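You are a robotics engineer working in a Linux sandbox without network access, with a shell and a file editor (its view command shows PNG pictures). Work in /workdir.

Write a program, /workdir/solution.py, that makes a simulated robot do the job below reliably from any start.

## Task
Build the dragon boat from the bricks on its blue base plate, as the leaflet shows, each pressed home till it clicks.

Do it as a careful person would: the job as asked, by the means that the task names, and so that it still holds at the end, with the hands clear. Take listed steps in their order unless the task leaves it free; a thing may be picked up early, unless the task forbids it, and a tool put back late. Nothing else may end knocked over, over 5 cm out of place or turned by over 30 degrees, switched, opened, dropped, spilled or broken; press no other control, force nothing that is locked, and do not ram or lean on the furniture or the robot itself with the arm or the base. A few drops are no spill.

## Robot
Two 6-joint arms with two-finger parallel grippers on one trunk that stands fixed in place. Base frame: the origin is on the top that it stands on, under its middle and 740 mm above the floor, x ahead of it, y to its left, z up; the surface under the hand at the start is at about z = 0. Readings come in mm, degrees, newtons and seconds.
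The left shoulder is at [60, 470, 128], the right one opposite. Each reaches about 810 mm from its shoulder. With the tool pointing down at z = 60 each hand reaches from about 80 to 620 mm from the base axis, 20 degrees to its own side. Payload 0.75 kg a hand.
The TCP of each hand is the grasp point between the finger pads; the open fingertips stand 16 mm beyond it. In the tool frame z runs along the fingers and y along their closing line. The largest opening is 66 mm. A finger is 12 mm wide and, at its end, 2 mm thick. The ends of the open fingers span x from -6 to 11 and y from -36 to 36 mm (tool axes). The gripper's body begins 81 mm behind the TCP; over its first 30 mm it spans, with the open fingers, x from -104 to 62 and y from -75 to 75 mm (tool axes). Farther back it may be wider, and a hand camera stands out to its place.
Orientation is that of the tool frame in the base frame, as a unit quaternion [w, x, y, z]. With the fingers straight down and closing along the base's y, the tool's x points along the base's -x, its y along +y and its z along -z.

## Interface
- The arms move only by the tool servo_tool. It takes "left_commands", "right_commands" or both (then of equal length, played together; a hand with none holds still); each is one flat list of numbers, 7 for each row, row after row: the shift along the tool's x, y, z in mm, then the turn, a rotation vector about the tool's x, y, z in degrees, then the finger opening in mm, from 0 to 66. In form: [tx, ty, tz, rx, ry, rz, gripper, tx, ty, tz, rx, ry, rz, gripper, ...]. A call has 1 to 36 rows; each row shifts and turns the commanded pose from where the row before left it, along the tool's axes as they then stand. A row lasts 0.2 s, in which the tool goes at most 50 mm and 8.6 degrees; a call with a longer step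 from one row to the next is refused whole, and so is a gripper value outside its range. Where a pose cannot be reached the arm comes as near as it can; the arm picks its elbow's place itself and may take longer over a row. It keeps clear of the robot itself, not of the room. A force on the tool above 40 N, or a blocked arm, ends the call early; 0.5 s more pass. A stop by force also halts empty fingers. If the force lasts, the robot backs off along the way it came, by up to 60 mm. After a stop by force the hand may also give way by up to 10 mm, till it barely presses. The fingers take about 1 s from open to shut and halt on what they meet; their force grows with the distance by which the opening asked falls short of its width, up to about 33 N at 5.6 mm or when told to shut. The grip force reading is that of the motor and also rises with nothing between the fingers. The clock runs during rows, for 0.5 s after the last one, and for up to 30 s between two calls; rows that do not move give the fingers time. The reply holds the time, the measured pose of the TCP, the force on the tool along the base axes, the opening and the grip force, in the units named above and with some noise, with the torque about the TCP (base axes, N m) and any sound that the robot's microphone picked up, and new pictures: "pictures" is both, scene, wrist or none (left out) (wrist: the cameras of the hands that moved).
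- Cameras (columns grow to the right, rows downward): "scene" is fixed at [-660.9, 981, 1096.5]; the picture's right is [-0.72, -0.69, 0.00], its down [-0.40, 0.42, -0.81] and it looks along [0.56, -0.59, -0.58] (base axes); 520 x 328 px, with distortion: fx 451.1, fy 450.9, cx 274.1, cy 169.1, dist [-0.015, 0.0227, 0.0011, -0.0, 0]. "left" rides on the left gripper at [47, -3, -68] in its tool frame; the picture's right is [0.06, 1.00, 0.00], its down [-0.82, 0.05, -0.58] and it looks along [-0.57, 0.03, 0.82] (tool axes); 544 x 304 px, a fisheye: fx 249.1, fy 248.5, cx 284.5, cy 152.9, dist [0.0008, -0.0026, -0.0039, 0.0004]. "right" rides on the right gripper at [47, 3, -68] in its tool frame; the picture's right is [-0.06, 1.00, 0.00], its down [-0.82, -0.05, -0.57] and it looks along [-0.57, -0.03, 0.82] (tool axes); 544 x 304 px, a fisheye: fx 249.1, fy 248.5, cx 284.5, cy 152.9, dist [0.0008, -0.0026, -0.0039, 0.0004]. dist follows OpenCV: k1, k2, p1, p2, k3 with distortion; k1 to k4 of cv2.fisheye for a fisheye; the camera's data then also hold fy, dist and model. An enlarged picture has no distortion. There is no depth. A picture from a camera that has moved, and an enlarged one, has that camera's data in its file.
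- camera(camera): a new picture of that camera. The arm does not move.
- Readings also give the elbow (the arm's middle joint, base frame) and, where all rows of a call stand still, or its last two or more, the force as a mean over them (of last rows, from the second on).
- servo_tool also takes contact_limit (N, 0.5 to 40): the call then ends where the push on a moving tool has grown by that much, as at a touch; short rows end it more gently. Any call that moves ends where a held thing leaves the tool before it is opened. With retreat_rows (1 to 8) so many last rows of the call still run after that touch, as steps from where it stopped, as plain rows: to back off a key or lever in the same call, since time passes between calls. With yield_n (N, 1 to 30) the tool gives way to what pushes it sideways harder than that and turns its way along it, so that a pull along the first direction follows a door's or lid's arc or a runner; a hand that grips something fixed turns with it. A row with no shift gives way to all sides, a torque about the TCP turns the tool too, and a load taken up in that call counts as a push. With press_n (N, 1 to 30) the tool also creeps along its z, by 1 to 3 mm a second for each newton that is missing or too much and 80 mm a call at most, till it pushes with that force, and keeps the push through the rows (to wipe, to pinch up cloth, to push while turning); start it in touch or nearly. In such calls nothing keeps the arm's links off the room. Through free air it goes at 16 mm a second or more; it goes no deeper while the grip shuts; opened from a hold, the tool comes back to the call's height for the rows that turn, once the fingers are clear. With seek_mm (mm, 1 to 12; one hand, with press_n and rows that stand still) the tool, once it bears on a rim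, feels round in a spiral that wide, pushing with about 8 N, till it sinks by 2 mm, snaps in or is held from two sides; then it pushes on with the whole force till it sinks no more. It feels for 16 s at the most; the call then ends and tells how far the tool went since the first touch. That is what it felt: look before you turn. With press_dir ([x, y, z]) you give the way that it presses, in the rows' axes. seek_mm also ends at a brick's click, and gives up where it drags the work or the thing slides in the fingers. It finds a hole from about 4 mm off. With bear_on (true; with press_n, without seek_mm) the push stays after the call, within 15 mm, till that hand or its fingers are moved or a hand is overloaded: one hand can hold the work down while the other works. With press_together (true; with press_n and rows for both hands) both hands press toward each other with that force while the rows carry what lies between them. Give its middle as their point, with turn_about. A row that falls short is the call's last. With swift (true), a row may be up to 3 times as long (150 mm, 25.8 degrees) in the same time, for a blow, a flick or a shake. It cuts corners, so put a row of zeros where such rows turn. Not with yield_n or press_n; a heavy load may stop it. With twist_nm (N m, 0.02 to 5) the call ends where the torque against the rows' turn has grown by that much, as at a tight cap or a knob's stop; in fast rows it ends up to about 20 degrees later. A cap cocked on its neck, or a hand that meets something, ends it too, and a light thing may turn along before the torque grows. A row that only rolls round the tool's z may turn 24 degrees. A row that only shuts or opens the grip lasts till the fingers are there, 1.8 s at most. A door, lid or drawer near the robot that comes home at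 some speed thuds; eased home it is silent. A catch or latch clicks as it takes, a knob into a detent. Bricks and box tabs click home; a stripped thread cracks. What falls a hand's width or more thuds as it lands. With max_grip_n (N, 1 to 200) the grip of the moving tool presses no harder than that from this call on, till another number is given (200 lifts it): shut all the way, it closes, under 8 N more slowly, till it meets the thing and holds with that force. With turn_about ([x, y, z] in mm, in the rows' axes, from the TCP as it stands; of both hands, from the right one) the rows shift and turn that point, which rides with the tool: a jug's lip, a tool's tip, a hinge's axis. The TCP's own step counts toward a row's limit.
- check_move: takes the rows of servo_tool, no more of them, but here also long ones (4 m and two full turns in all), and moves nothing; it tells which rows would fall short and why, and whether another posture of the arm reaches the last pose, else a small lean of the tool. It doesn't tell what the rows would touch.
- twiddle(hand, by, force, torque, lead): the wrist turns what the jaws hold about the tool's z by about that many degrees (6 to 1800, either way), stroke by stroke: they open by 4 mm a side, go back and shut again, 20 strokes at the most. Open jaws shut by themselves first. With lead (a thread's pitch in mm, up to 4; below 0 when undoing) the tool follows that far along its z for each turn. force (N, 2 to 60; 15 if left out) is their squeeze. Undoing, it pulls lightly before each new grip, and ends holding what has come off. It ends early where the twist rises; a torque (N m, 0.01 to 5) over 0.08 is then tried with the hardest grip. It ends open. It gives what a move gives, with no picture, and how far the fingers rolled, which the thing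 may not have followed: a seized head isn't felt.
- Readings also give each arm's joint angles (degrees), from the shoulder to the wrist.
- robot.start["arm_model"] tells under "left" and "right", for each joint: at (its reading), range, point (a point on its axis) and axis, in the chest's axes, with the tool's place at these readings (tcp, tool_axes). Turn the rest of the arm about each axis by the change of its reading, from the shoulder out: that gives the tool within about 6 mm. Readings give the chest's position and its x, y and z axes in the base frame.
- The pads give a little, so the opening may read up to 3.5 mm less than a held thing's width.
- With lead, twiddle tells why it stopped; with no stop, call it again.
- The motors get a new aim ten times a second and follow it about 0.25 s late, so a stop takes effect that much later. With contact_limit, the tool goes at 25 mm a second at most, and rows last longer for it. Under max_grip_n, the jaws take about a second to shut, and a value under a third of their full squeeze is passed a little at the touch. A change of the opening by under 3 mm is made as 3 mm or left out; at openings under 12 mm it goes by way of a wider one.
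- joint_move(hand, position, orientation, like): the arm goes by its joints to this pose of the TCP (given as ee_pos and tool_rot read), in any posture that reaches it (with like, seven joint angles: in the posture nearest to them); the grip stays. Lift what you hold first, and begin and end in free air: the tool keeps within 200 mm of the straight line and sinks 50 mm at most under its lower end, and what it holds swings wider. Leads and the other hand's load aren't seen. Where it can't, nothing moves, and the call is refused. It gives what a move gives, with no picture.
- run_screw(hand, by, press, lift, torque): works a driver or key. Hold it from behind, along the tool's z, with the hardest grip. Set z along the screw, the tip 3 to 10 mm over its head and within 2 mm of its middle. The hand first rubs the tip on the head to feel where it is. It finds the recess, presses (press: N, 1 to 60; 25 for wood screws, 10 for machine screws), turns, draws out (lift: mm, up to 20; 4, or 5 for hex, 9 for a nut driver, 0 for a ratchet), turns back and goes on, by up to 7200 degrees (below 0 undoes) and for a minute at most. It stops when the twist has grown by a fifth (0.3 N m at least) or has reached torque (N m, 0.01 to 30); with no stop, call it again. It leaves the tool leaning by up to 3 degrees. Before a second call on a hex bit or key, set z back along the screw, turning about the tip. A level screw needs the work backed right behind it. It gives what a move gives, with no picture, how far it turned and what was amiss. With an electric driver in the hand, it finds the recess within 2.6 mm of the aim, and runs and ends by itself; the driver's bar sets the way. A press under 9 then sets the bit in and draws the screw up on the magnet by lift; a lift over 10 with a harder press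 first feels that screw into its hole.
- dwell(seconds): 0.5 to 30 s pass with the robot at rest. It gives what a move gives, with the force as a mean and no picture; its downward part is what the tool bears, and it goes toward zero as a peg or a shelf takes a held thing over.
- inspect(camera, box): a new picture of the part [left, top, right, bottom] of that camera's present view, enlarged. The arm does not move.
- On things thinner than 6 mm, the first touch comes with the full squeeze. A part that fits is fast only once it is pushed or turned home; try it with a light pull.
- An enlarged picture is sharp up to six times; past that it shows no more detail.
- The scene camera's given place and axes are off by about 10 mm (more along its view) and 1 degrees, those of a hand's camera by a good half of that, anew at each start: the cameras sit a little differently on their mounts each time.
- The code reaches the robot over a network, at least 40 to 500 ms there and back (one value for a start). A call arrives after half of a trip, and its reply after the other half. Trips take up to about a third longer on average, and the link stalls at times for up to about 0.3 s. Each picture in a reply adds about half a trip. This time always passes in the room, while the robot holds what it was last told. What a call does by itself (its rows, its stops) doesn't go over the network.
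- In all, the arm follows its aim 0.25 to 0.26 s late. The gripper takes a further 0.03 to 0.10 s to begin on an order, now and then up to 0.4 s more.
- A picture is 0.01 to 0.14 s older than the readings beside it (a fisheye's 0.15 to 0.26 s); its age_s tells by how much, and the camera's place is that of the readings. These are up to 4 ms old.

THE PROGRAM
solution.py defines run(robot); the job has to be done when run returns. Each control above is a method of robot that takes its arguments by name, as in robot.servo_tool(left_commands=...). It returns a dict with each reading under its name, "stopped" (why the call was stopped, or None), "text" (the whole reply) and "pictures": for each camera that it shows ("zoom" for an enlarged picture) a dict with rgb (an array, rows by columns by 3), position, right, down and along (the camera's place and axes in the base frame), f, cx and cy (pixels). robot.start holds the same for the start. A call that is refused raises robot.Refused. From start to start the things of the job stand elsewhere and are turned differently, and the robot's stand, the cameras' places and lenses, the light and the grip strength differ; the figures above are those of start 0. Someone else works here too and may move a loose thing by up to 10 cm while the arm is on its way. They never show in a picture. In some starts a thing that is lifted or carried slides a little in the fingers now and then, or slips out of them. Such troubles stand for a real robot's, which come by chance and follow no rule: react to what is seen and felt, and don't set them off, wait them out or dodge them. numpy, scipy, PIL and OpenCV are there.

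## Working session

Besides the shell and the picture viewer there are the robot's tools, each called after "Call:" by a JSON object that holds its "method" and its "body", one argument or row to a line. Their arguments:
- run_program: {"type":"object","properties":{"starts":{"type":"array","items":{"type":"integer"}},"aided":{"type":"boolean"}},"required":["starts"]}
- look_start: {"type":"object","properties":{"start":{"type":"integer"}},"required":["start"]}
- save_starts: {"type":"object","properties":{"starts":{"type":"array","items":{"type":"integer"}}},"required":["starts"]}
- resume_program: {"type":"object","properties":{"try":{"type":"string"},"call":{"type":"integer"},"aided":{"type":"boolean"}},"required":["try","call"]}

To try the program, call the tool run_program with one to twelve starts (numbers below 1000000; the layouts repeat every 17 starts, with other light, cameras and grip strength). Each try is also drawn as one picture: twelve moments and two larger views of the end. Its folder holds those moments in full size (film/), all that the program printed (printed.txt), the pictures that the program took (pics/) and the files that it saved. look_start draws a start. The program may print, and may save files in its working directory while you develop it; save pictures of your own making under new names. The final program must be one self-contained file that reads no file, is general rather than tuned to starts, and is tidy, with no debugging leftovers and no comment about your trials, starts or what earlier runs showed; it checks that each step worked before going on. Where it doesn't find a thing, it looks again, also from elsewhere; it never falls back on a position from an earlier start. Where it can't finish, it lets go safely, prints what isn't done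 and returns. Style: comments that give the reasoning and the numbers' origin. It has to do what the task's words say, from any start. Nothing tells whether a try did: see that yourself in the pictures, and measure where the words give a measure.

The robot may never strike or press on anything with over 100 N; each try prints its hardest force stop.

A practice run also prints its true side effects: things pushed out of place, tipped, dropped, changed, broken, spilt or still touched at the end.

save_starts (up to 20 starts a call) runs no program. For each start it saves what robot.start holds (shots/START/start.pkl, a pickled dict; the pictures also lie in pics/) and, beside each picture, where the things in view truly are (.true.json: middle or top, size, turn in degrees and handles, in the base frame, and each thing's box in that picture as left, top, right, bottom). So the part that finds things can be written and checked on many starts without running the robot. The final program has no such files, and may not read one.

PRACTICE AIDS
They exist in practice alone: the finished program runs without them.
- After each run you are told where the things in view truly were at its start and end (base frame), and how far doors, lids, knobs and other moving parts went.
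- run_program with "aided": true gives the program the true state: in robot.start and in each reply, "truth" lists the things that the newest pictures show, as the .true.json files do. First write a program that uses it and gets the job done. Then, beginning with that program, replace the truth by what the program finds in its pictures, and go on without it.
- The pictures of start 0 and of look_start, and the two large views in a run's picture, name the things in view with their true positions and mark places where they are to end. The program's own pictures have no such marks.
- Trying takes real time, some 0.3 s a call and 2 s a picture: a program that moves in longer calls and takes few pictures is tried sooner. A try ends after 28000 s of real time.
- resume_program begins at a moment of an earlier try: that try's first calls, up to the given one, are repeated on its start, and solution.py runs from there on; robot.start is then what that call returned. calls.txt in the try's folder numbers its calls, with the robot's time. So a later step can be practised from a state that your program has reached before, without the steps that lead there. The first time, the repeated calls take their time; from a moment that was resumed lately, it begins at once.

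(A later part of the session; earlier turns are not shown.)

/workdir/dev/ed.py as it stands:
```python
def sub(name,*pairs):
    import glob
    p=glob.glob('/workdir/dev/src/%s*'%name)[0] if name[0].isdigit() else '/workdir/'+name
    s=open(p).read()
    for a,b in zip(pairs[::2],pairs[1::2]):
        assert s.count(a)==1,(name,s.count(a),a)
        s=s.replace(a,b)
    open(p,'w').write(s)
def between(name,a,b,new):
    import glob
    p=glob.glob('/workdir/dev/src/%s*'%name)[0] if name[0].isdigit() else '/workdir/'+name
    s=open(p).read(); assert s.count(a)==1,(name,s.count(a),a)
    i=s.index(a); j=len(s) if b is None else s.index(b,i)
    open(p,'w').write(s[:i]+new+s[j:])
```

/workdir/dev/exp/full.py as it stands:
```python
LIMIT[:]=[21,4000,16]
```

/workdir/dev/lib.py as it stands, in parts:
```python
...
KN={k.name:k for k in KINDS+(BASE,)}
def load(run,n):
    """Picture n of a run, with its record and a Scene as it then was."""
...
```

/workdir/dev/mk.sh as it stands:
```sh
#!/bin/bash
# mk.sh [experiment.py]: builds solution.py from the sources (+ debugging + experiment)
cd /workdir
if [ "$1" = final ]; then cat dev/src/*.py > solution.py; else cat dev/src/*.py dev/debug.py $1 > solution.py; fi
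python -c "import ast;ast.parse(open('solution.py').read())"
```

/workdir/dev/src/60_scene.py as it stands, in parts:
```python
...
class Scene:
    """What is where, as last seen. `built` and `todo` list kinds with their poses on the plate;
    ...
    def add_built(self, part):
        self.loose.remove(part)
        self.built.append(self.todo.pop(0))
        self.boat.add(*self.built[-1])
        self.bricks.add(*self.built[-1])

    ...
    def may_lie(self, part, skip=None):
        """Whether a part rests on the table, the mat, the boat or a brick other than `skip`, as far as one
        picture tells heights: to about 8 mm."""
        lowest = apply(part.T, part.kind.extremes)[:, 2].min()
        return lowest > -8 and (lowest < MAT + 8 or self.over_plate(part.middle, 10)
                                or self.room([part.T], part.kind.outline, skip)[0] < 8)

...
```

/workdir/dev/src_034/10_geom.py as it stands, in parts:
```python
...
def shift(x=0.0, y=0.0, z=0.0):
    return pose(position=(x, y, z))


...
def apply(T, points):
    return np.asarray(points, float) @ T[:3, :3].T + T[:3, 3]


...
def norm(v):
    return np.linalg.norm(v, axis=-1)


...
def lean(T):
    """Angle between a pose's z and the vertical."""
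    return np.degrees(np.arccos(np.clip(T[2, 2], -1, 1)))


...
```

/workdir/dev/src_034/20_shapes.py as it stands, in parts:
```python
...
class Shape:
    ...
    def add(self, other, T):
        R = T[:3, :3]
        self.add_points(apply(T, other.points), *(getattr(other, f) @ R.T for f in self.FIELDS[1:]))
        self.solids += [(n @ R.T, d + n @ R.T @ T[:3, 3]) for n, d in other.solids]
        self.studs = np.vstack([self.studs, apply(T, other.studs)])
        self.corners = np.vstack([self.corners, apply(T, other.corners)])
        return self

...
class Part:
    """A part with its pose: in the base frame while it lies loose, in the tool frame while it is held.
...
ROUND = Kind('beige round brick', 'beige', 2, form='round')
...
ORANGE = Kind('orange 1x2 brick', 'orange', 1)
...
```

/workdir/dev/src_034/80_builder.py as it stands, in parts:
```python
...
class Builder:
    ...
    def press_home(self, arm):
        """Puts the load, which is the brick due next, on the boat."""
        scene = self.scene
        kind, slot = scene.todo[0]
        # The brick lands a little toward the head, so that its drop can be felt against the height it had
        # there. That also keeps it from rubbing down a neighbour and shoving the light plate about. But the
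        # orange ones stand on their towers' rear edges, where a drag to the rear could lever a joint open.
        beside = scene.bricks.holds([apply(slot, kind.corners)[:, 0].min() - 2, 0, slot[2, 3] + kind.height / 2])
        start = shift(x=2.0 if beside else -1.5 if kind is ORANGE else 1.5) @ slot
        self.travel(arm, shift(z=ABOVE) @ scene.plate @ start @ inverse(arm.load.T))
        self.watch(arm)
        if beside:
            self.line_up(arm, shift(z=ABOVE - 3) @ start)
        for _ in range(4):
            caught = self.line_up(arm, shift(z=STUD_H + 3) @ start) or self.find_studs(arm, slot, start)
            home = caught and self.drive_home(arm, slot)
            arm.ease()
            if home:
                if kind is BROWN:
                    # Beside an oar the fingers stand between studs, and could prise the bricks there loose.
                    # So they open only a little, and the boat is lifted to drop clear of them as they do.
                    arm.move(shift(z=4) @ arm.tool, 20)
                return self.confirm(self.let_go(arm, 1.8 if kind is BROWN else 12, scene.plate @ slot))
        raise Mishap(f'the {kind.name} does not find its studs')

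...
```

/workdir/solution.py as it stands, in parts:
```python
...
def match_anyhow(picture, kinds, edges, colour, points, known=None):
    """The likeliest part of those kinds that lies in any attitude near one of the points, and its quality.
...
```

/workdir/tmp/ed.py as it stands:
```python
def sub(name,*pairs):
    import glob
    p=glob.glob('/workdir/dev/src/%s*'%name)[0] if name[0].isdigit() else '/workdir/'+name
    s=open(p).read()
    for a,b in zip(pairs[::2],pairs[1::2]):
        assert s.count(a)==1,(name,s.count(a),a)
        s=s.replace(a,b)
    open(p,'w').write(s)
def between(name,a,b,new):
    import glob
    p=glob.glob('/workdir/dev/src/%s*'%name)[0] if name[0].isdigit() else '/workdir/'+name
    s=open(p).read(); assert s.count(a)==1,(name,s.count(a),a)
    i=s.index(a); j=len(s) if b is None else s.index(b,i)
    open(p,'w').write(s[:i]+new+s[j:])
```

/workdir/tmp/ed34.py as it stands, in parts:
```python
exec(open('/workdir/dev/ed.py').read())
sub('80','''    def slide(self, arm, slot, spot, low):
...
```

```bash
cd /workdir && python - <<'E'
exec(open('/workdir/dev/ed.py').read())
sub('80', '''        # orange ones stand on their towers' rear edges, where a drag to the rear could lever a joint open.
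''', '''        # orange ones stand on their towers' rear edges, where a drag to the rear could lever a joint open;
        # and a round one drops from a millimetre off, with a jerk that could do the same, so it is aimed dead on.
''', 'start = shift(x=2.0 if beside else -1.5 if kind is ORANGE else 1.5) @ slot', 'start = shift(x=2.0 if beside else {ORANGE: -1.5, ROUND: 0}.get(kind, 1.5)) @ slot')
E
cat > tmp/ml.py <<'E'
exec(open('/workdir/dev/lib.py').read())
import os
tot=rej=0
for d in sorted(glob.glob('/workdir/runs/02[4-8]*')):
    run=os.path.basename(d)
    if not os.path.exists(d+'/meta.pkl'): continue
    M=pickle.load(open(d+'/meta.pkl','rb')); seen=set()
    for n in sorted(M):
        m=M[n]
        if m.get('mat') is None: continue
        for i,(k,T) in enumerate(m['loose']):
            if lean(T)>25 and T.tobytes() not in seen:
                seen.add(T.tobytes()); sc=Scene(); sc.plate=m['plate']; sc.mat=m['mat']; sc.loose=[Part(KN[k],T) for k,T in m['loose']]
                for _ in range(m["built"]): q=Part(sc.todo[0][0],np.eye(4)); sc.loose.append(q); sc.add_built(q)
                q=sc.loose[i]; tot+=1
                if not sc.may_lie(q,q):
                    rej+=1; nxt=[apply(T2,[0,0,9.6]) for n2 in sorted(M) if n2>n for k2,T2 in M[n2]['loose'] if k2==k and norm(T2[:2,3]-T[:2,3])<40 and T2.tobytes()!=T.tobytes()][:1]
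                    print(run,n,k,q.middle,'lowest %.0f'%apply(T,q.kind.extremes)[:,2].min(),'next',nxt)
print(tot,rej)
E
python tmp/ml.py; ls dev/exp
```

```text
027_start42 490 brown 2x6 plate [ 169.67 -116.65   13.27] lowest -36 next [array([ 174.72, -101.67,    6.34])]
027_start46 282 red 2x3 brick [257.14 -59.37  10.19] lowest -16 next [array([262.2 , -40.48,  21.1 ])]
027_start46 356 red 2x3 brick [275.87 -55.21   2.78] lowest -15 next [array([245.03, -42.04,  47.34])]
027_start58 503 brown 2x6 plate [273.56 -41.43  35.02] lowest -10 next [array([247.74, -54.51,  69.99])]
152 4
cal.py
common.py
drift.py
drop.py
full.py
geo.py
lim.py
mount.py
press1.py
press2.py
rest.py
settle.py
stairs.py
survey.py
```

```bash
cd /workdir && dev/mk.sh dev/exp/full.py && cp -r dev/src dev/src_043 && awk 'length>120' dev/src/*.py
```

```text
        return match_anyhow(picture, kinds, edges, colour, [part.middle], lambda new: self.may_lie(new, part), part.T)[0]
```

Call:
{"method": "run_program", "body": {
  "starts": [67,20001,600110,600115,50004,600158,51,600032],
  "aided": false
}}

```text
start 67: the program ran to its end; ended at 2429 s after 1145 calls; force stops 0; side effects: none; picture: runs/043_start67/film.png
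truly, at the start (base frame, mm): blue base plate middle [159.0, -115.0, 14.0], turned -98.0 degrees; red two-by-four brick middle [340.0, 128.0, 21.0], turned -173.0 degrees; red two-by-two brick middle [422.0, -27.0, 21.0], turned -73.0 degrees; red two-by-four brick middle [222.0, 116.0, 21.0], turned 62.0 degrees; yellow two-by-four brick middle [438.0, -164.0, 21.0], turned 56.0 degrees; yellow two-by-four brick middle [371.0, 26.0, 21.0], turned -91.0 degrees; yellow two-by-four brick middle [378.0, -326.0, 21.0], turned -173.0 degrees; brown two-by-six building plate middle [172.0, -309.0, 14.0], turned 34.0 degrees; brown two-by-six building plate middle [374.0, -139.0, 14.0], turned 90.0 degrees; white two-by-two brick middle [223.0, 308.0, 21.0], turned -48.0 degrees; white two-by-two brick middle [410.0, 158.0, 21.0], turned 119.0 degrees; green two-by-two brick middle [316.0, -5.0, 21.0], turned 91.0 degrees; green two-by-two brick middle [151.0, 213.0, 18.0], turned 120.0 degrees; beige round brick middle [319.0, -70.0, 21.0], turned 38.0 degrees; beige round brick middle [427.0, 93.0, 21.0], turned 23.0 degrees; green two-by-two sloped brick middle [152.0, 136.0, 18.0], turned 118.0 degrees
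truly, at the end (base frame, mm): blue base plate middle [209.0, -42.0, 14.0], turned -90.0 degrees; red two-by-four brick middle [209.0, -90.0, 27.0], turned -90.0 degrees; red two-by-two brick middle [209.0, -42.0, 27.0], turned 0.0 degrees; red two-by-four brick middle [209.0, 6.0, 27.0], turned 90.0 degrees; yellow two-by-four brick middle [209.0, -106.0, 46.0], turned 90.0 degrees; yellow two-by-four brick middle [209.0, 22.0, 46.0], turned -90.0 degrees; yellow two-by-four brick middle [209.0, -42.0, 46.0], turned 90.0 degrees; brown two-by-six building plate middle [209.0, -58.0, 59.0], turned 180.0 degrees; brown two-by-six building plate middle [209.0, -10.0, 59.0], turned 0.0 degrees; white two-by-two brick middle [209.0, -10.0, 72.0], turned -90.0 degrees; white two-by-two brick middle [209.0, -58.0, 72.0], turned -90.0 degrees; green two-by-two brick middle [209.0, 38.0, 66.0], turned 90.0 degrees; green two-by-two brick middle [208.0, -122.0, 85.0], turned 0.0 degrees; beige round brick middle [209.0, -10.0, 91.0], turned 90.0 degrees; beige round brick middle [209.0, -58.0, 91.0], turned 90.0 degrees; green two-by-two sloped brick middle [209.0, 38.0, 85.0], turned -90.0 degrees
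Trying again: the yellow 2x4 brick is not where it was seen.
The dragon boat is built.

start 20001: the program ran to its end; ended at 1796 s after 859 calls; force stops 0; side effects: none; picture: runs/043_start20001/film.png
truly, at the start (base frame, mm): blue base plate middle [161.0, -12.0, 14.0], turned -66.0 degrees; red two-by-four brick middle [314.0, 196.0, 21.0], turned 88.0 degrees; red two-by-two brick middle [298.0, -9.0, 21.0], turned 120.0 degrees; red two-by-four brick middle [298.0, 282.0, 21.0], turned -51.0 degrees; yellow two-by-four brick middle [377.0, -220.0, 21.0], turned -87.0 degrees; yellow two-by-four brick middle [371.0, 76.0, 21.0], turned -91.0 degrees; yellow two-by-four brick middle [274.0, -242.0, 21.0], turned 177.0 degrees; brown two-by-six building plate middle [149.0, -208.0, 13.0], turned 173.0 degrees; brown two-by-six building plate middle [374.0, -89.0, 14.0], turned 90.0 degrees; white two-by-two brick middle [347.0, 369.0, 21.0], turned -162.0 degrees; white two-by-two brick middle [364.0, 167.0, 21.0], turned 107.0 degrees; green two-by-two brick middle [445.0, -84.0, 21.0], turned -143.0 degrees; green two-by-two brick middle [149.0, 240.0, 17.0], turned 132.0 degrees; beige round brick middle [442.0, 40.0, 21.0], turned -98.0 degrees; beige round brick middle [287.0, 46.0, 21.0], turned -165.0 degrees; green two-by-two sloped brick middle [170.0, 299.0, 21.0], turned -11.0 degrees
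truly, at the end (base frame, mm): blue base plate middle [196.0, 1.0, 14.0], turned -90.0 degrees; red two-by-four brick middle [196.0, -47.0, 27.0], turned -90.0 degrees; red two-by-two brick middle [196.0, 1.0, 27.0], turned -89.0 degrees; red two-by-four brick middle [196.0, 49.0, 27.0], turned 90.0 degrees; yellow two-by-four brick middle [197.0, -63.0, 46.0], turned 90.0 degrees; yellow two-by-four brick middle [196.0, 65.0, 46.0], turned 90.0 degrees; yellow two-by-four brick middle [196.0, 1.0, 46.0], turned -90.0 degrees; brown two-by-six building plate middle [196.0, -15.0, 59.0], turned 1.0 degrees; brown two-by-six building plate middle [196.0, 33.0, 59.0], turned 0.0 degrees; white two-by-two brick middle [196.0, 33.0, 72.0], turned -89.0 degrees; white two-by-two brick middle [196.0, -15.0, 72.0], turned -89.0 degrees; green two-by-two brick middle [197.0, -79.0, 66.0], turned 0.0 degrees; green two-by-two brick middle [196.0, -79.0, 85.0], turned 90.0 degrees; beige round brick middle [196.0, -15.0, 91.0], turned -89.0 degrees; beige round brick middle [196.0, 33.0, 91.0], turned 91.0 degrees; green two-by-two sloped brick middle [196.0, 81.0, 85.0], turned -90.0 degrees
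Trying again: the yellow 2x4 brick is not where it was seen.
The dragon boat is built.

start 600110: the program ran to its end; ended at 1836 s after 886 calls; force stops 0; side effects: none; picture: runs/043_start600110/film.png
truly, at the start (base frame, mm): blue base plate middle [221.0, -2.0, 14.0], turned 90.0 degrees; red two-by-four brick middle [314.0, 196.0, 21.0], turned 88.0 degrees; red two-by-two brick middle [326.0, -202.0, 21.0], turned 88.0 degrees; red two-by-four brick middle [213.0, 271.0, 21.0], turned -75.0 degrees; yellow two-by-four brick middle [411.0, -204.0, 21.0], turned -127.0 degrees; yellow two-by-four brick middle [431.0, -1.0, 21.0], turned -99.0 degrees; yellow two-by-four brick middle [226.0, -336.0, 21.0], turned -40.0 degrees; brown two-by-six building plate middle [153.0, -241.0, 13.0], turned 136.0 degrees; brown two-by-six building plate middle [374.0, -89.0, 14.0], turned 90.0 degrees; white two-by-two brick middle [189.0, 153.0, 21.0], turned -180.0 degrees; white two-by-two brick middle [374.0, 212.0, 21.0], turned 89.0 degrees; green two-by-two brick middle [446.0, 217.0, 21.0], turned 5.0 degrees; green two-by-two brick middle [188.0, 360.0, 21.0], turned 141.0 degrees; beige round brick middle [444.0, -97.0, 21.0], turned 74.0 degrees; beige round brick middle [367.0, 153.0, 21.0], turned -101.0 degrees; green two-by-two sloped brick middle [309.0, 313.0, 21.0], turned -64.0 degrees
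truly, at the end (base frame, mm): blue base plate middle [224.0, -1.0, 14.0], turned 91.0 degrees; red two-by-four brick middle [224.0, -49.0, 27.0], turned -89.0 degrees; red two-by-two brick middle [224.0, -1.0, 27.0], turned 90.0 degrees; red two-by-four brick middle [224.0, 47.0, 27.0], turned 91.0 degrees; yellow two-by-four brick middle [225.0, -65.0, 46.0], turned -89.0 degrees; yellow two-by-four brick middle [223.0, 63.0, 46.0], turned -89.0 degrees; yellow two-by-four brick middle [224.0, -1.0, 46.0], turned 90.0 degrees; brown two-by-six building plate middle [224.0, 31.0, 59.0], turned 1.0 degrees; brown two-by-six building plate middle [224.0, -17.0, 59.0], turned 1.0 degrees; white two-by-two brick middle [224.0, 31.0, 72.0], turned 1.0 degrees; white two-by-two brick middle [224.0, -17.0, 72.0], turned -179.0 degrees; green two-by-two brick middle [225.0, -81.0, 85.0], turned 1.0 degrees; green two-by-two brick middle [225.0, -81.0, 65.0], turned 1.0 degrees; beige round brick middle [224.0, -17.0, 91.0], turned -89.0 degrees; beige round brick middle [224.0, 31.0, 91.0], turned 1.0 degrees; green two-by-two sloped brick middle [223.0, 79.0, 85.0], turned -89.0 degrees
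The dragon boat is built.

start 600115: the program ran to its end; ended at 1788 s after 846 calls; force stops 0; side effects: none; picture: runs/043_start600115/film.png
truly, at the start (base frame, mm): blue base plate middle [214.0, 2.0, 14.0], turned 89.0 degrees; red two-by-four brick middle [337.0, 202.0, 21.0], turned 99.0 degrees; red two-by-two brick middle [304.0, -66.0, 21.0], turned -46.0 degrees; red two-by-four brick middle [168.0, 346.0, 21.0], turned -7.0 degrees; yellow two-by-four brick middle [315.0, -204.0, 21.0], turned 78.0 degrees; yellow two-by-four brick middle [371.0, 23.0, 21.0], turned 55.0 degrees; yellow two-by-four brick middle [209.0, -300.0, 21.0], turned -68.0 degrees; brown two-by-six building plate middle [152.0, -189.0, 14.0], turned 39.0 degrees; brown two-by-six building plate middle [400.0, -216.0, 14.0], turned 4.0 degrees; white two-by-two brick middle [429.0, 239.0, 21.0], turned 174.0 degrees; white two-by-two brick middle [421.0, 106.0, 21.0], turned -119.0 degrees; green two-by-two brick middle [439.0, -8.0, 21.0], turned 74.0 degrees; green two-by-two brick middle [239.0, 329.0, 21.0], turned 106.0 degrees; beige round brick middle [395.0, 185.0, 21.0], turned 152.0 degrees; beige round brick middle [375.0, -89.0, 21.0], turned 140.0 degrees; green two-by-two sloped brick middle [339.0, 349.0, 21.0], turned 127.0 degrees
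truly, at the end (base frame, mm): blue base plate middle [213.0, -1.0, 14.0], turned 90.0 degrees; red two-by-four brick middle [213.0, 47.0, 27.0], turned -90.0 degrees; red two-by-two brick middle [213.0, -1.0, 27.0], turned -180.0 degrees; red two-by-four brick middle [214.0, -49.0, 27.0], turned 90.0 degrees; yellow two-by-four brick middle [214.0, -65.0, 46.0], turned 90.0 degrees; yellow two-by-four brick middle [213.0, 63.0, 46.0], turned -90.0 degrees; yellow two-by-four brick middle [213.0, -1.0, 46.0], turned 90.0 degrees; brown two-by-six building plate middle [213.0, 31.0, 59.0], turned -180.0 degrees; brown two-by-six building plate middle [214.0, -17.0, 59.0], turned -180.0 degrees; white two-by-two brick middle [213.0, 31.0, 72.0], turned -90.0 degrees; white two-by-two brick middle [214.0, -17.0, 72.0], turned 0.0 degrees; green two-by-two brick middle [214.0, -81.0, 85.0], turned -180.0 degrees; green two-by-two brick middle [213.0, 79.0, 66.0], turned -90.0 degrees; beige round brick middle [213.0, 31.0, 91.0], turned -90.0 degrees; beige round brick middle [214.0, -17.0, 91.0], turned -180.0 degrees; green two-by-two sloped brick middle [213.0, 79.0, 85.0], turned -90.0 degrees
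The dragon boat is built.

start 50004: the program ran to its end; ended at 2044 s after 911 calls; force stops 0; side effects: none; picture: runs/043_start50004/film.png
truly, at the start (base frame, mm): blue base plate middle [221.0, -2.0, 14.0], turned 90.0 degrees; red two-by-four brick middle [314.0, 196.0, 21.0], turned 88.0 degrees; red two-by-two brick middle [310.0, -222.0, 21.0], turned 41.0 degrees; red two-by-four brick middle [157.0, 183.0, 20.0], turned 174.0 degrees; yellow two-by-four brick middle [386.0, -182.0, 21.0], turned 35.0 degrees; yellow two-by-four brick middle [347.0, 47.0, 21.0], turned -13.0 degrees; yellow two-by-four brick middle [317.0, -303.0, 21.0], turned 129.0 degrees; brown two-by-six building plate middle [179.0, -205.0, 14.0], turned 126.0 degrees; brown two-by-six building plate middle [374.0, -89.0, 14.0], turned 90.0 degrees; white two-by-two brick middle [248.0, 206.0, 21.0], turned 30.0 degrees; white two-by-two brick middle [441.0, 185.0, 21.0], turned 72.0 degrees; green two-by-two brick middle [459.0, 132.0, 21.0], turned 78.0 degrees; green two-by-two brick middle [197.0, 240.0, 21.0], turned 2.0 degrees; beige round brick middle [371.0, 151.0, 21.0], turned 91.0 degrees; beige round brick middle [442.0, -9.0, 21.0], turned 92.0 degrees; green two-by-two sloped brick middle [374.0, 347.0, 21.0], turned -138.0 degrees
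truly, at the end (base frame, mm): blue base plate middle [221.0, -4.0, 14.0], turned 91.0 degrees; red two-by-four brick middle [221.0, 44.0, 27.0], turned -89.0 degrees; red two-by-two brick middle [221.0, -4.0, 27.0], turned -89.0 degrees; red two-by-four brick middle [222.0, -52.0, 27.0], turned -89.0 degrees; yellow two-by-four brick middle [221.0, -4.0, 46.0], turned -89.0 degrees; yellow two-by-four brick middle [220.0, 60.0, 46.0], turned 91.0 degrees; yellow two-by-four brick middle [222.0, -68.0, 46.0], turned -89.0 degrees; brown two-by-six building plate middle [221.0, 28.0, 59.0], turned 1.0 degrees; brown two-by-six building plate middle [222.0, -20.0, 59.0], turned 1.0 degrees; white two-by-two brick middle [221.0, 28.0, 72.0], turned -179.0 degrees; white two-by-two brick middle [222.0, -20.0, 72.0], turned -179.0 degrees; green two-by-two brick middle [222.0, -84.0, 85.0], turned 91.0 degrees; green two-by-two brick middle [220.0, 76.0, 66.0], turned -179.0 degrees; beige round brick middle [221.0, 28.0, 91.0], turned -89.0 degrees; beige round brick middle [222.0, -20.0, 91.0], turned 1.0 degrees; green two-by-two sloped brick middle [220.0, 76.0, 85.0], turned -89.0 degrees
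The dragon boat is built.

start 600158: the program ran to its end; ended at 2238 s after 949 calls; force stops 0; side effects: none; picture: runs/043_start600158/film.png
truly, at the start (base frame, mm): blue base plate middle [221.0, -2.0, 14.0], turned 90.0 degrees; red two-by-four brick middle [314.0, 196.0, 21.0], turned 88.0 degrees; red two-by-two brick middle [310.0, -222.0, 21.0], turned 41.0 degrees; red two-by-four brick middle [157.0, 183.0, 20.0], turned 174.0 degrees; yellow two-by-four brick middle [386.0, -182.0, 21.0], turned 35.0 degrees; yellow two-by-four brick middle [347.0, 47.0, 21.0], turned -13.0 degrees; yellow two-by-four brick middle [317.0, -303.0, 21.0], turned 129.0 degrees; brown two-by-six building plate middle [179.0, -205.0, 14.0], turned 126.0 degrees; brown two-by-six building plate middle [374.0, -89.0, 14.0], turned 90.0 degrees; white two-by-two brick middle [248.0, 206.0, 21.0], turned 30.0 degrees; white two-by-two brick middle [441.0, 185.0, 21.0], turned 72.0 degrees; green two-by-two brick middle [459.0, 132.0, 21.0], turned 78.0 degrees; green two-by-two brick middle [197.0, 240.0, 21.0], turned 2.0 degrees; beige round brick middle [371.0, 151.0, 21.0], turned 91.0 degrees; beige round brick middle [442.0, -9.0, 21.0], turned 92.0 degrees; green two-by-two sloped brick middle [374.0, 347.0, 21.0], turned -138.0 degrees
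truly, at the end (base frame, mm): blue base plate middle [222.0, -6.0, 14.0], turned 90.0 degrees; red two-by-four brick middle [222.0, 42.0, 27.0], turned -90.0 degrees; red two-by-two brick middle [222.0, -6.0, 27.0], turned 90.0 degrees; red two-by-four brick middle [222.0, -54.0, 27.0], turned -90.0 degrees; yellow two-by-four brick middle [222.0, -6.0, 46.0], turned -90.0 degrees; yellow two-by-four brick middle [222.0, 58.0, 46.0], turned 90.0 degrees; yellow two-by-four brick middle [222.0, -70.0, 46.0], turned -90.0 degrees; brown two-by-six building plate middle [222.0, 26.0, 59.0], turned 0.0 degrees; brown two-by-six building plate middle [222.0, -22.0, 59.0], turned 0.0 degrees; white two-by-two brick middle [222.0, 26.0, 72.0], turned -180.0 degrees; white two-by-two brick middle [222.0, -22.0, 72.0], turned 90.0 degrees; green two-by-two brick middle [222.0, -86.0, 85.0], turned -90.0 degrees; green two-by-two brick middle [222.0, 74.0, 66.0], turned 180.0 degrees; beige round brick middle [222.0, 26.0, 91.0], turned -90.0 degrees; beige round brick middle [222.0, -22.0, 91.0], turned -90.0 degrees; green two-by-two sloped brick middle [222.0, 74.0, 85.0], turned -90.0 degrees
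The dragon boat is built.

start 51: the program ran to its end; ended at 1988 s after 883 calls; force stops 0; side effects: none; picture: runs/043_start51/film.png
truly, at the start (base frame, mm): blue base plate middle [221.0, -2.0, 14.0], turned 90.0 degrees; red two-by-four brick middle [314.0, 196.0, 21.0], turned 88.0 degrees; red two-by-two brick middle [409.0, -178.0, 21.0], turned 28.0 degrees; red two-by-four brick middle [229.0, 164.0, 21.0], turned 67.0 degrees; yellow two-by-four brick middle [315.0, -221.0, 21.0], turned 87.0 degrees; yellow two-by-four brick middle [379.0, 150.0, 21.0], turned -154.0 degrees; yellow two-by-four brick middle [398.0, -239.0, 21.0], turned 162.0 degrees; brown two-by-six building plate middle [298.0, -334.0, 14.0], turned 147.0 degrees; brown two-by-six building plate middle [374.0, -89.0, 14.0], turned 90.0 degrees; white two-by-two brick middle [270.0, 267.0, 21.0], turned -86.0 degrees; white two-by-two brick middle [403.0, 212.0, 21.0], turned 68.0 degrees; green two-by-two brick middle [354.0, 48.0, 21.0], turned 168.0 degrees; green two-by-two brick middle [427.0, 264.0, 21.0], turned 2.0 degrees; beige round brick middle [425.0, -13.0, 21.0], turned -70.0 degrees; beige round brick middle [449.0, -91.0, 21.0], turned 129.0 degrees; green two-by-two sloped brick middle [297.0, 360.0, 21.0], turned 138.0 degrees
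truly, at the end (base frame, mm): blue base plate middle [221.0, -4.0, 14.0], turned 89.0 degrees; red two-by-four brick middle [220.0, -52.0, 27.0], turned -91.0 degrees; red two-by-two brick middle [221.0, -4.0, 27.0], turned 89.0 degrees; red two-by-four brick middle [221.0, 44.0, 27.0], turned 89.0 degrees; yellow two-by-four brick middle [221.0, -4.0, 46.0], turned -91.0 degrees; yellow two-by-four brick middle [221.0, 60.0, 46.0], turned 89.0 degrees; yellow two-by-four brick middle [220.0, -68.0, 46.0], turned -91.0 degrees; brown two-by-six building plate middle [221.0, 28.0, 59.0], turned -1.0 degrees; brown two-by-six building plate middle [220.0, -20.0, 59.0], turned 0.0 degrees; white two-by-two brick middle [221.0, 28.0, 72.0], turned 89.0 degrees; white two-by-two brick middle [220.0, -20.0, 72.0], turned 180.0 degrees; green two-by-two brick middle [220.0, -84.0, 85.0], turned -1.0 degrees; green two-by-two brick middle [221.0, 76.0, 66.0], turned 89.0 degrees; beige round brick middle [220.0, -20.0, 91.0], turned -90.0 degrees; beige round brick middle [221.0, 28.0, 91.0], turned -91.0 degrees; green two-by-two sloped brick middle [221.0, 76.0, 85.0], turned -91.0 degrees
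Trying again: stopped in row 17 (right hand): the held thing left the tool; the commanded pose is now the measured one.
Trying again: the brown 2x6 plate is not where it was seen.
The dragon boat is built.

start 600032: the program ran to its end; ended at 1776 s after 891 calls; force stops 0; side effects: none; picture: runs/043_start600032/film.png
truly, at the start (base frame, mm): blue base plate middle [221.0, -2.0, 14.0], turned 90.0 degrees; red two-by-four brick middle [314.0, 196.0, 21.0], turned 88.0 degrees; red two-by-two brick middle [409.0, -178.0, 21.0], turned 28.0 degrees; red two-by-four brick middle [229.0, 164.0, 21.0], turned 67.0 degrees; yellow two-by-four brick middle [315.0, -221.0, 21.0], turned 87.0 degrees; yellow two-by-four brick middle [379.0, 150.0, 21.0], turned -154.0 degrees; yellow two-by-four brick middle [398.0, -239.0, 21.0], turned 162.0 degrees; brown two-by-six building plate middle [298.0, -334.0, 14.0], turned 147.0 degrees; brown two-by-six building plate middle [374.0, -89.0, 14.0], turned 90.0 degrees; white two-by-two brick middle [270.0, 267.0, 21.0], turned -86.0 degrees; white two-by-two brick middle [403.0, 212.0, 21.0], turned 68.0 degrees; green two-by-two brick middle [354.0, 48.0, 21.0], turned 168.0 degrees; green two-by-two brick middle [427.0, 264.0, 21.0], turned 2.0 degrees; beige round brick middle [425.0, -13.0, 21.0], turned -70.0 degrees; beige round brick middle [449.0, -91.0, 21.0], turned 129.0 degrees; green two-by-two sloped brick middle [297.0, 360.0, 21.0], turned 138.0 degrees
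truly, at the end (base frame, mm): blue base plate middle [220.0, -3.0, 14.0], turned 90.0 degrees; red two-by-four brick middle [220.0, 45.0, 27.0], turned 90.0 degrees; red two-by-two brick middle [220.0, -3.0, 27.0], turned -90.0 degrees; red two-by-four brick middle [221.0, -51.0, 27.0], turned -90.0 degrees; yellow two-by-four brick middle [220.0, -3.0, 46.0], turned 90.0 degrees; yellow two-by-four brick middle [220.0, 61.0, 46.0], turned -90.0 degrees; yellow two-by-four brick middle [221.0, -67.0, 46.0], turned -90.0 degrees; brown two-by-six building plate middle [220.0, 29.0, 59.0], turned -180.0 degrees; brown two-by-six building plate middle [220.0, -19.0, 59.0], turned -180.0 degrees; white two-by-two brick middle [220.0, 29.0, 72.0], turned 90.0 degrees; white two-by-two brick middle [220.0, -19.0, 72.0], turned -180.0 degrees; green two-by-two brick middle [221.0, -84.0, 85.0], turned 0.0 degrees; green two-by-two brick middle [220.0, 77.0, 66.0], turned -90.0 degrees; beige round brick middle [220.0, -19.0, 91.0], turned 0.0 degrees; beige round brick middle [220.0, 29.0, 91.0], turned -90.0 degrees; green two-by-two sloped brick middle [220.0, 77.0, 85.0], turned -90.0 degrees
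Trying again: the brown 2x6 plate has slid in the fingers.
The dragon boat is built.
```

```bash
cd /workdir; diff -rq dev/src dev/src_043; python tmp/rnd.py 043 | grep -v -E "^(red|green|white|yellow|brown)"; grep -H -E "pop|!!" runs/043*/log.txt | cut -c1-150; awk 'length>120 {print FILENAME": "FNR}' dev/src/*.py; sed -n '/def find_again/,/^$/p' dev/src/60_scene.py
```

```text
beige round brick 16 pops 0 rubs 0.0 after touch [0.1 0.  2.9] [0.3 0.2 0.2] caught at once 1.00
orange 1x2 brick 16 pops 0 rubs 1.5 after touch [-1.6 -0.2  3.4] [0.9 0.5 0.8] caught at once 0.19
0 0.5 14 z [2.6 2.6 3.  3.  3.1] pops [] rubs 0.0
0.5 1 2 z [2.5 2.6 2.8 3.  3.1] pops [] rubs 0.0
runs/043_start20001/log.txt: 307   !! take the yellow 2x4 brick is not where it was seen
runs/043_start51/log.txt: 314   !! press_home stopped in row 17 (right hand): the held thing left the tool; the commanded pose is now the measured one
runs/043_start51/log.txt: 364   !! take the brown 2x6 plate is not where it was seen
runs/043_start600032/log.txt: 351   !! press_home the brown 2x6 plate has slid in the fingers
runs/043_start67/log.txt: 424   !! take the yellow 2x4 brick is not where it was seen
dev/src/60_scene.py: 173
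    def find_again(self, picture, part):
        """What lies about where a part was seen, in any attitude and of any kind of its colour; None if nothing."""
        kinds = self.alike(part.kind)
        for kind, T, quality in recognise(picture, kinds, part.T[2, 3], apply(self.plate, self.boat.studs)):
            if quality > (0.7 if kind is part.kind else 0.8) and part.clashes(Part(kind, T)):
                return Part(kind, T)
        edges, colour, _ = self.clues(picture, part.kind, part)
        return match_anyhow(picture, kinds, edges, colour, [part.middle], lambda new: self.may_lie(new, part), part.T)[0]
```

```bash
cd /workdir && sed -n 160,178p dev/src/60_scene.py && cat dev/mk.sh && ls runs | tail -5 && wc -l dev/src/*
```

```text
            points = [picture.on_level([pixel], MAT + height)[0] for height in (10, 35, 60, 90)]
            points = points[:1] + [point for point in points[1:] if self.over_plate(point, 10)]
            stray, quality = match_anyhow(picture, self.alike(kind), edges, colour, points, self.may_lie)
            if stray and not any(map(stray.clashes, self.loose)):
                yield stray, quality

    def find_again(self, picture, part):
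        """What lies about where a part was seen, in any attitude and of any kind of its colour; None if nothing."""
        kinds = self.alike(part.kind)
        for kind, T, quality in recognise(picture, kinds, part.T[2, 3], apply(self.plate, self.boat.studs)):
            if quality > (0.7 if kind is part.kind else 0.8) and part.clashes(Part(kind, T)):
                return Part(kind, T)
        edges, colour, _ = self.clues(picture, part.kind, part)
        return match_anyhow(picture, kinds, edges, colour, [part.middle], lambda new: self.may_lie(new, part), part.T)[0]

    def blue_match(self, picture, plate, pixels, blue):
        """How well the pixels that are blue agree with the plate lying at that pose (0 to 1)."""
        points = apply(inverse(plate), picture.on_level(pixels, plate[2, 3] + PLATE_H))
        bare = inside(np.eye(4), BASE.half, points) > 0
#!/bin/bash
# mk.sh [experiment.py]: builds solution.py from the sources (+ debugging + experiment)
cd /workdir
if [ "$1" = final ]; then cat dev/src/*.py > solution.py; else cat dev/src/*.py dev/debug.py $1 > solution.py; fi
python -c "import ast;ast.parse(open('solution.py').read())"
043_start600032
043_start600110
043_start600115
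043_start600158
043_start67
    88 dev/src/10_geom.py
   189 dev/src/20_shapes.py
   129 dev/src/30_vision.py
   138 dev/src/35_recognise.py
   111 dev/src/36_toppled.py
   290 dev/src/40_arm.py
    60 dev/src/50_calibrate.py
   231 dev/src/60_scene.py
   248 dev/src/70_plan.py
   553 dev/src/80_builder.py
    12 dev/src/90_run.py
  2049 total
```

```bash
cd /workdir && python - <<'E'
exec(open('/workdir/dev/ed.py').read())
sub('60', """        return match_anyhow(picture, kinds, edges, colour, [part.middle], lambda new: self.may_lie(new, part), part.T)[0]
""", """        found, _ = match_anyhow(picture, kinds, edges, colour, [part.middle], lambda new: self.may_lie(new, part),
                                part.T)
        return found
""")
E
dev/mk.sh final; awk 'length>120' solution.py; grep -n "def match_anyhow" -A32 solution.py; grep -nE "open\(|savez|imwrite|truth|pickle|import |print\(" solution.py; python -m pyflakes solution.py 2>&1 | head
```

```text
628:def match_anyhow(picture, kinds, edges, colour, points, may_lie, known=None):
629-    """The likeliest part of those kinds that lies in any attitude near one of the points, and its quality.
630-
631-    The first kind is the one expected, perhaps at a `known` pose, and wins a tie. `colour` marks the
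632-    pixels that may be its own, and `may_lie` tells whether a part can be where it seems to be.
633-    """
634-    camera, found = inverse(picture.eye), []
635-    guesses = [(kind, T) for kind, point in itertools.product(kinds, points)
636-               for T in rough_poses(picture, kind, edges, apply(camera, point))]
637-    for kind, T in guesses + ([] if known is None else [(kinds[0], camera @ known)]):
638-        T, quality = fit(picture, kind, T, (10,) * 6, (2.5, 2, 1.5, 1.0, 0.7, 0.5))
639-        part, index = Part(kind, picture.eye @ T), visible_edges(picture, kind, T)
640-        # Seen edge-on, a thin plate is hardly more than two straight lines, and those are easily met.
641-        edge_on = kind is BROWN and not kind.bright[index].any()
642-        if quality > (0.78 if edge_on else 0.63) and in_view(picture, kind, part.T) > 0.9 and may_lie(part):
643-            mask = outline_mask(picture, kind, part.T)
644-            # A wrong pose finds up to 45 % of its edges by chance; what it finds beyond that counts.
645-            merit = (quality - 0.45) * len(index) * (1.15 if kind is kinds[0] else 1)
646-            if colour[mask].mean() > 0.5:
647-                found.append((merit, part, quality, mask, picture.f / T[2, 3]))
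648-    if not found:
649-        return None, 0
650-    # Edges alone hardly tell at which end the studs are; the area of its colour that a pose takes in does.
651-    *_, mask, scale = max(found, key=lambda entry: entry[0])
652-    own = likeness(picture, mask, scale)
653-    _, part, quality, mask, _ = max(found, key=lambda entry: entry[0] + 0.25 * own[entry[3]].sum() / scale ** 2)
654-    # The table's grain has edges too, and much the colour of some bricks; but it has the same tint all round.
655-    return (part, quality) if quality + 0.3 * own[mask].mean() > 0.68 else (None, 0)
656-
657-
658-# ---------------------------------------------------------------- the arms
659-# Link lengths are those of robot.start['arm_model']. The joints are, from the shoulder out:
660-# azimuth, shoulder, elbow, forearm roll, wrist pitch and tool roll.
15:import copy
16:import itertools
18:import cv2
19:import numpy as np
20:from scipy.ndimage import binary_fill_holes
21:from scipy.optimize import least_squares
22:from scipy.spatial.transform import Rotation
1302:    # A brick may be seen up to 5 mm too low, and the hand that follows it is then no lower in truth.
2027:                print(f'Trying again: {mishap}.')
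2039:                print(f'The {arm.side} hand stays where it is: {reason}.')
2046:        print('The dragon boat is built.')
2048:        print(f'Not finished: {reason}.')
2050:            print('Still to be put on:', ', '.join(kind.name for kind, _ in builder.scene.todo) + '.')
python3.13: No module named pyflakes
```

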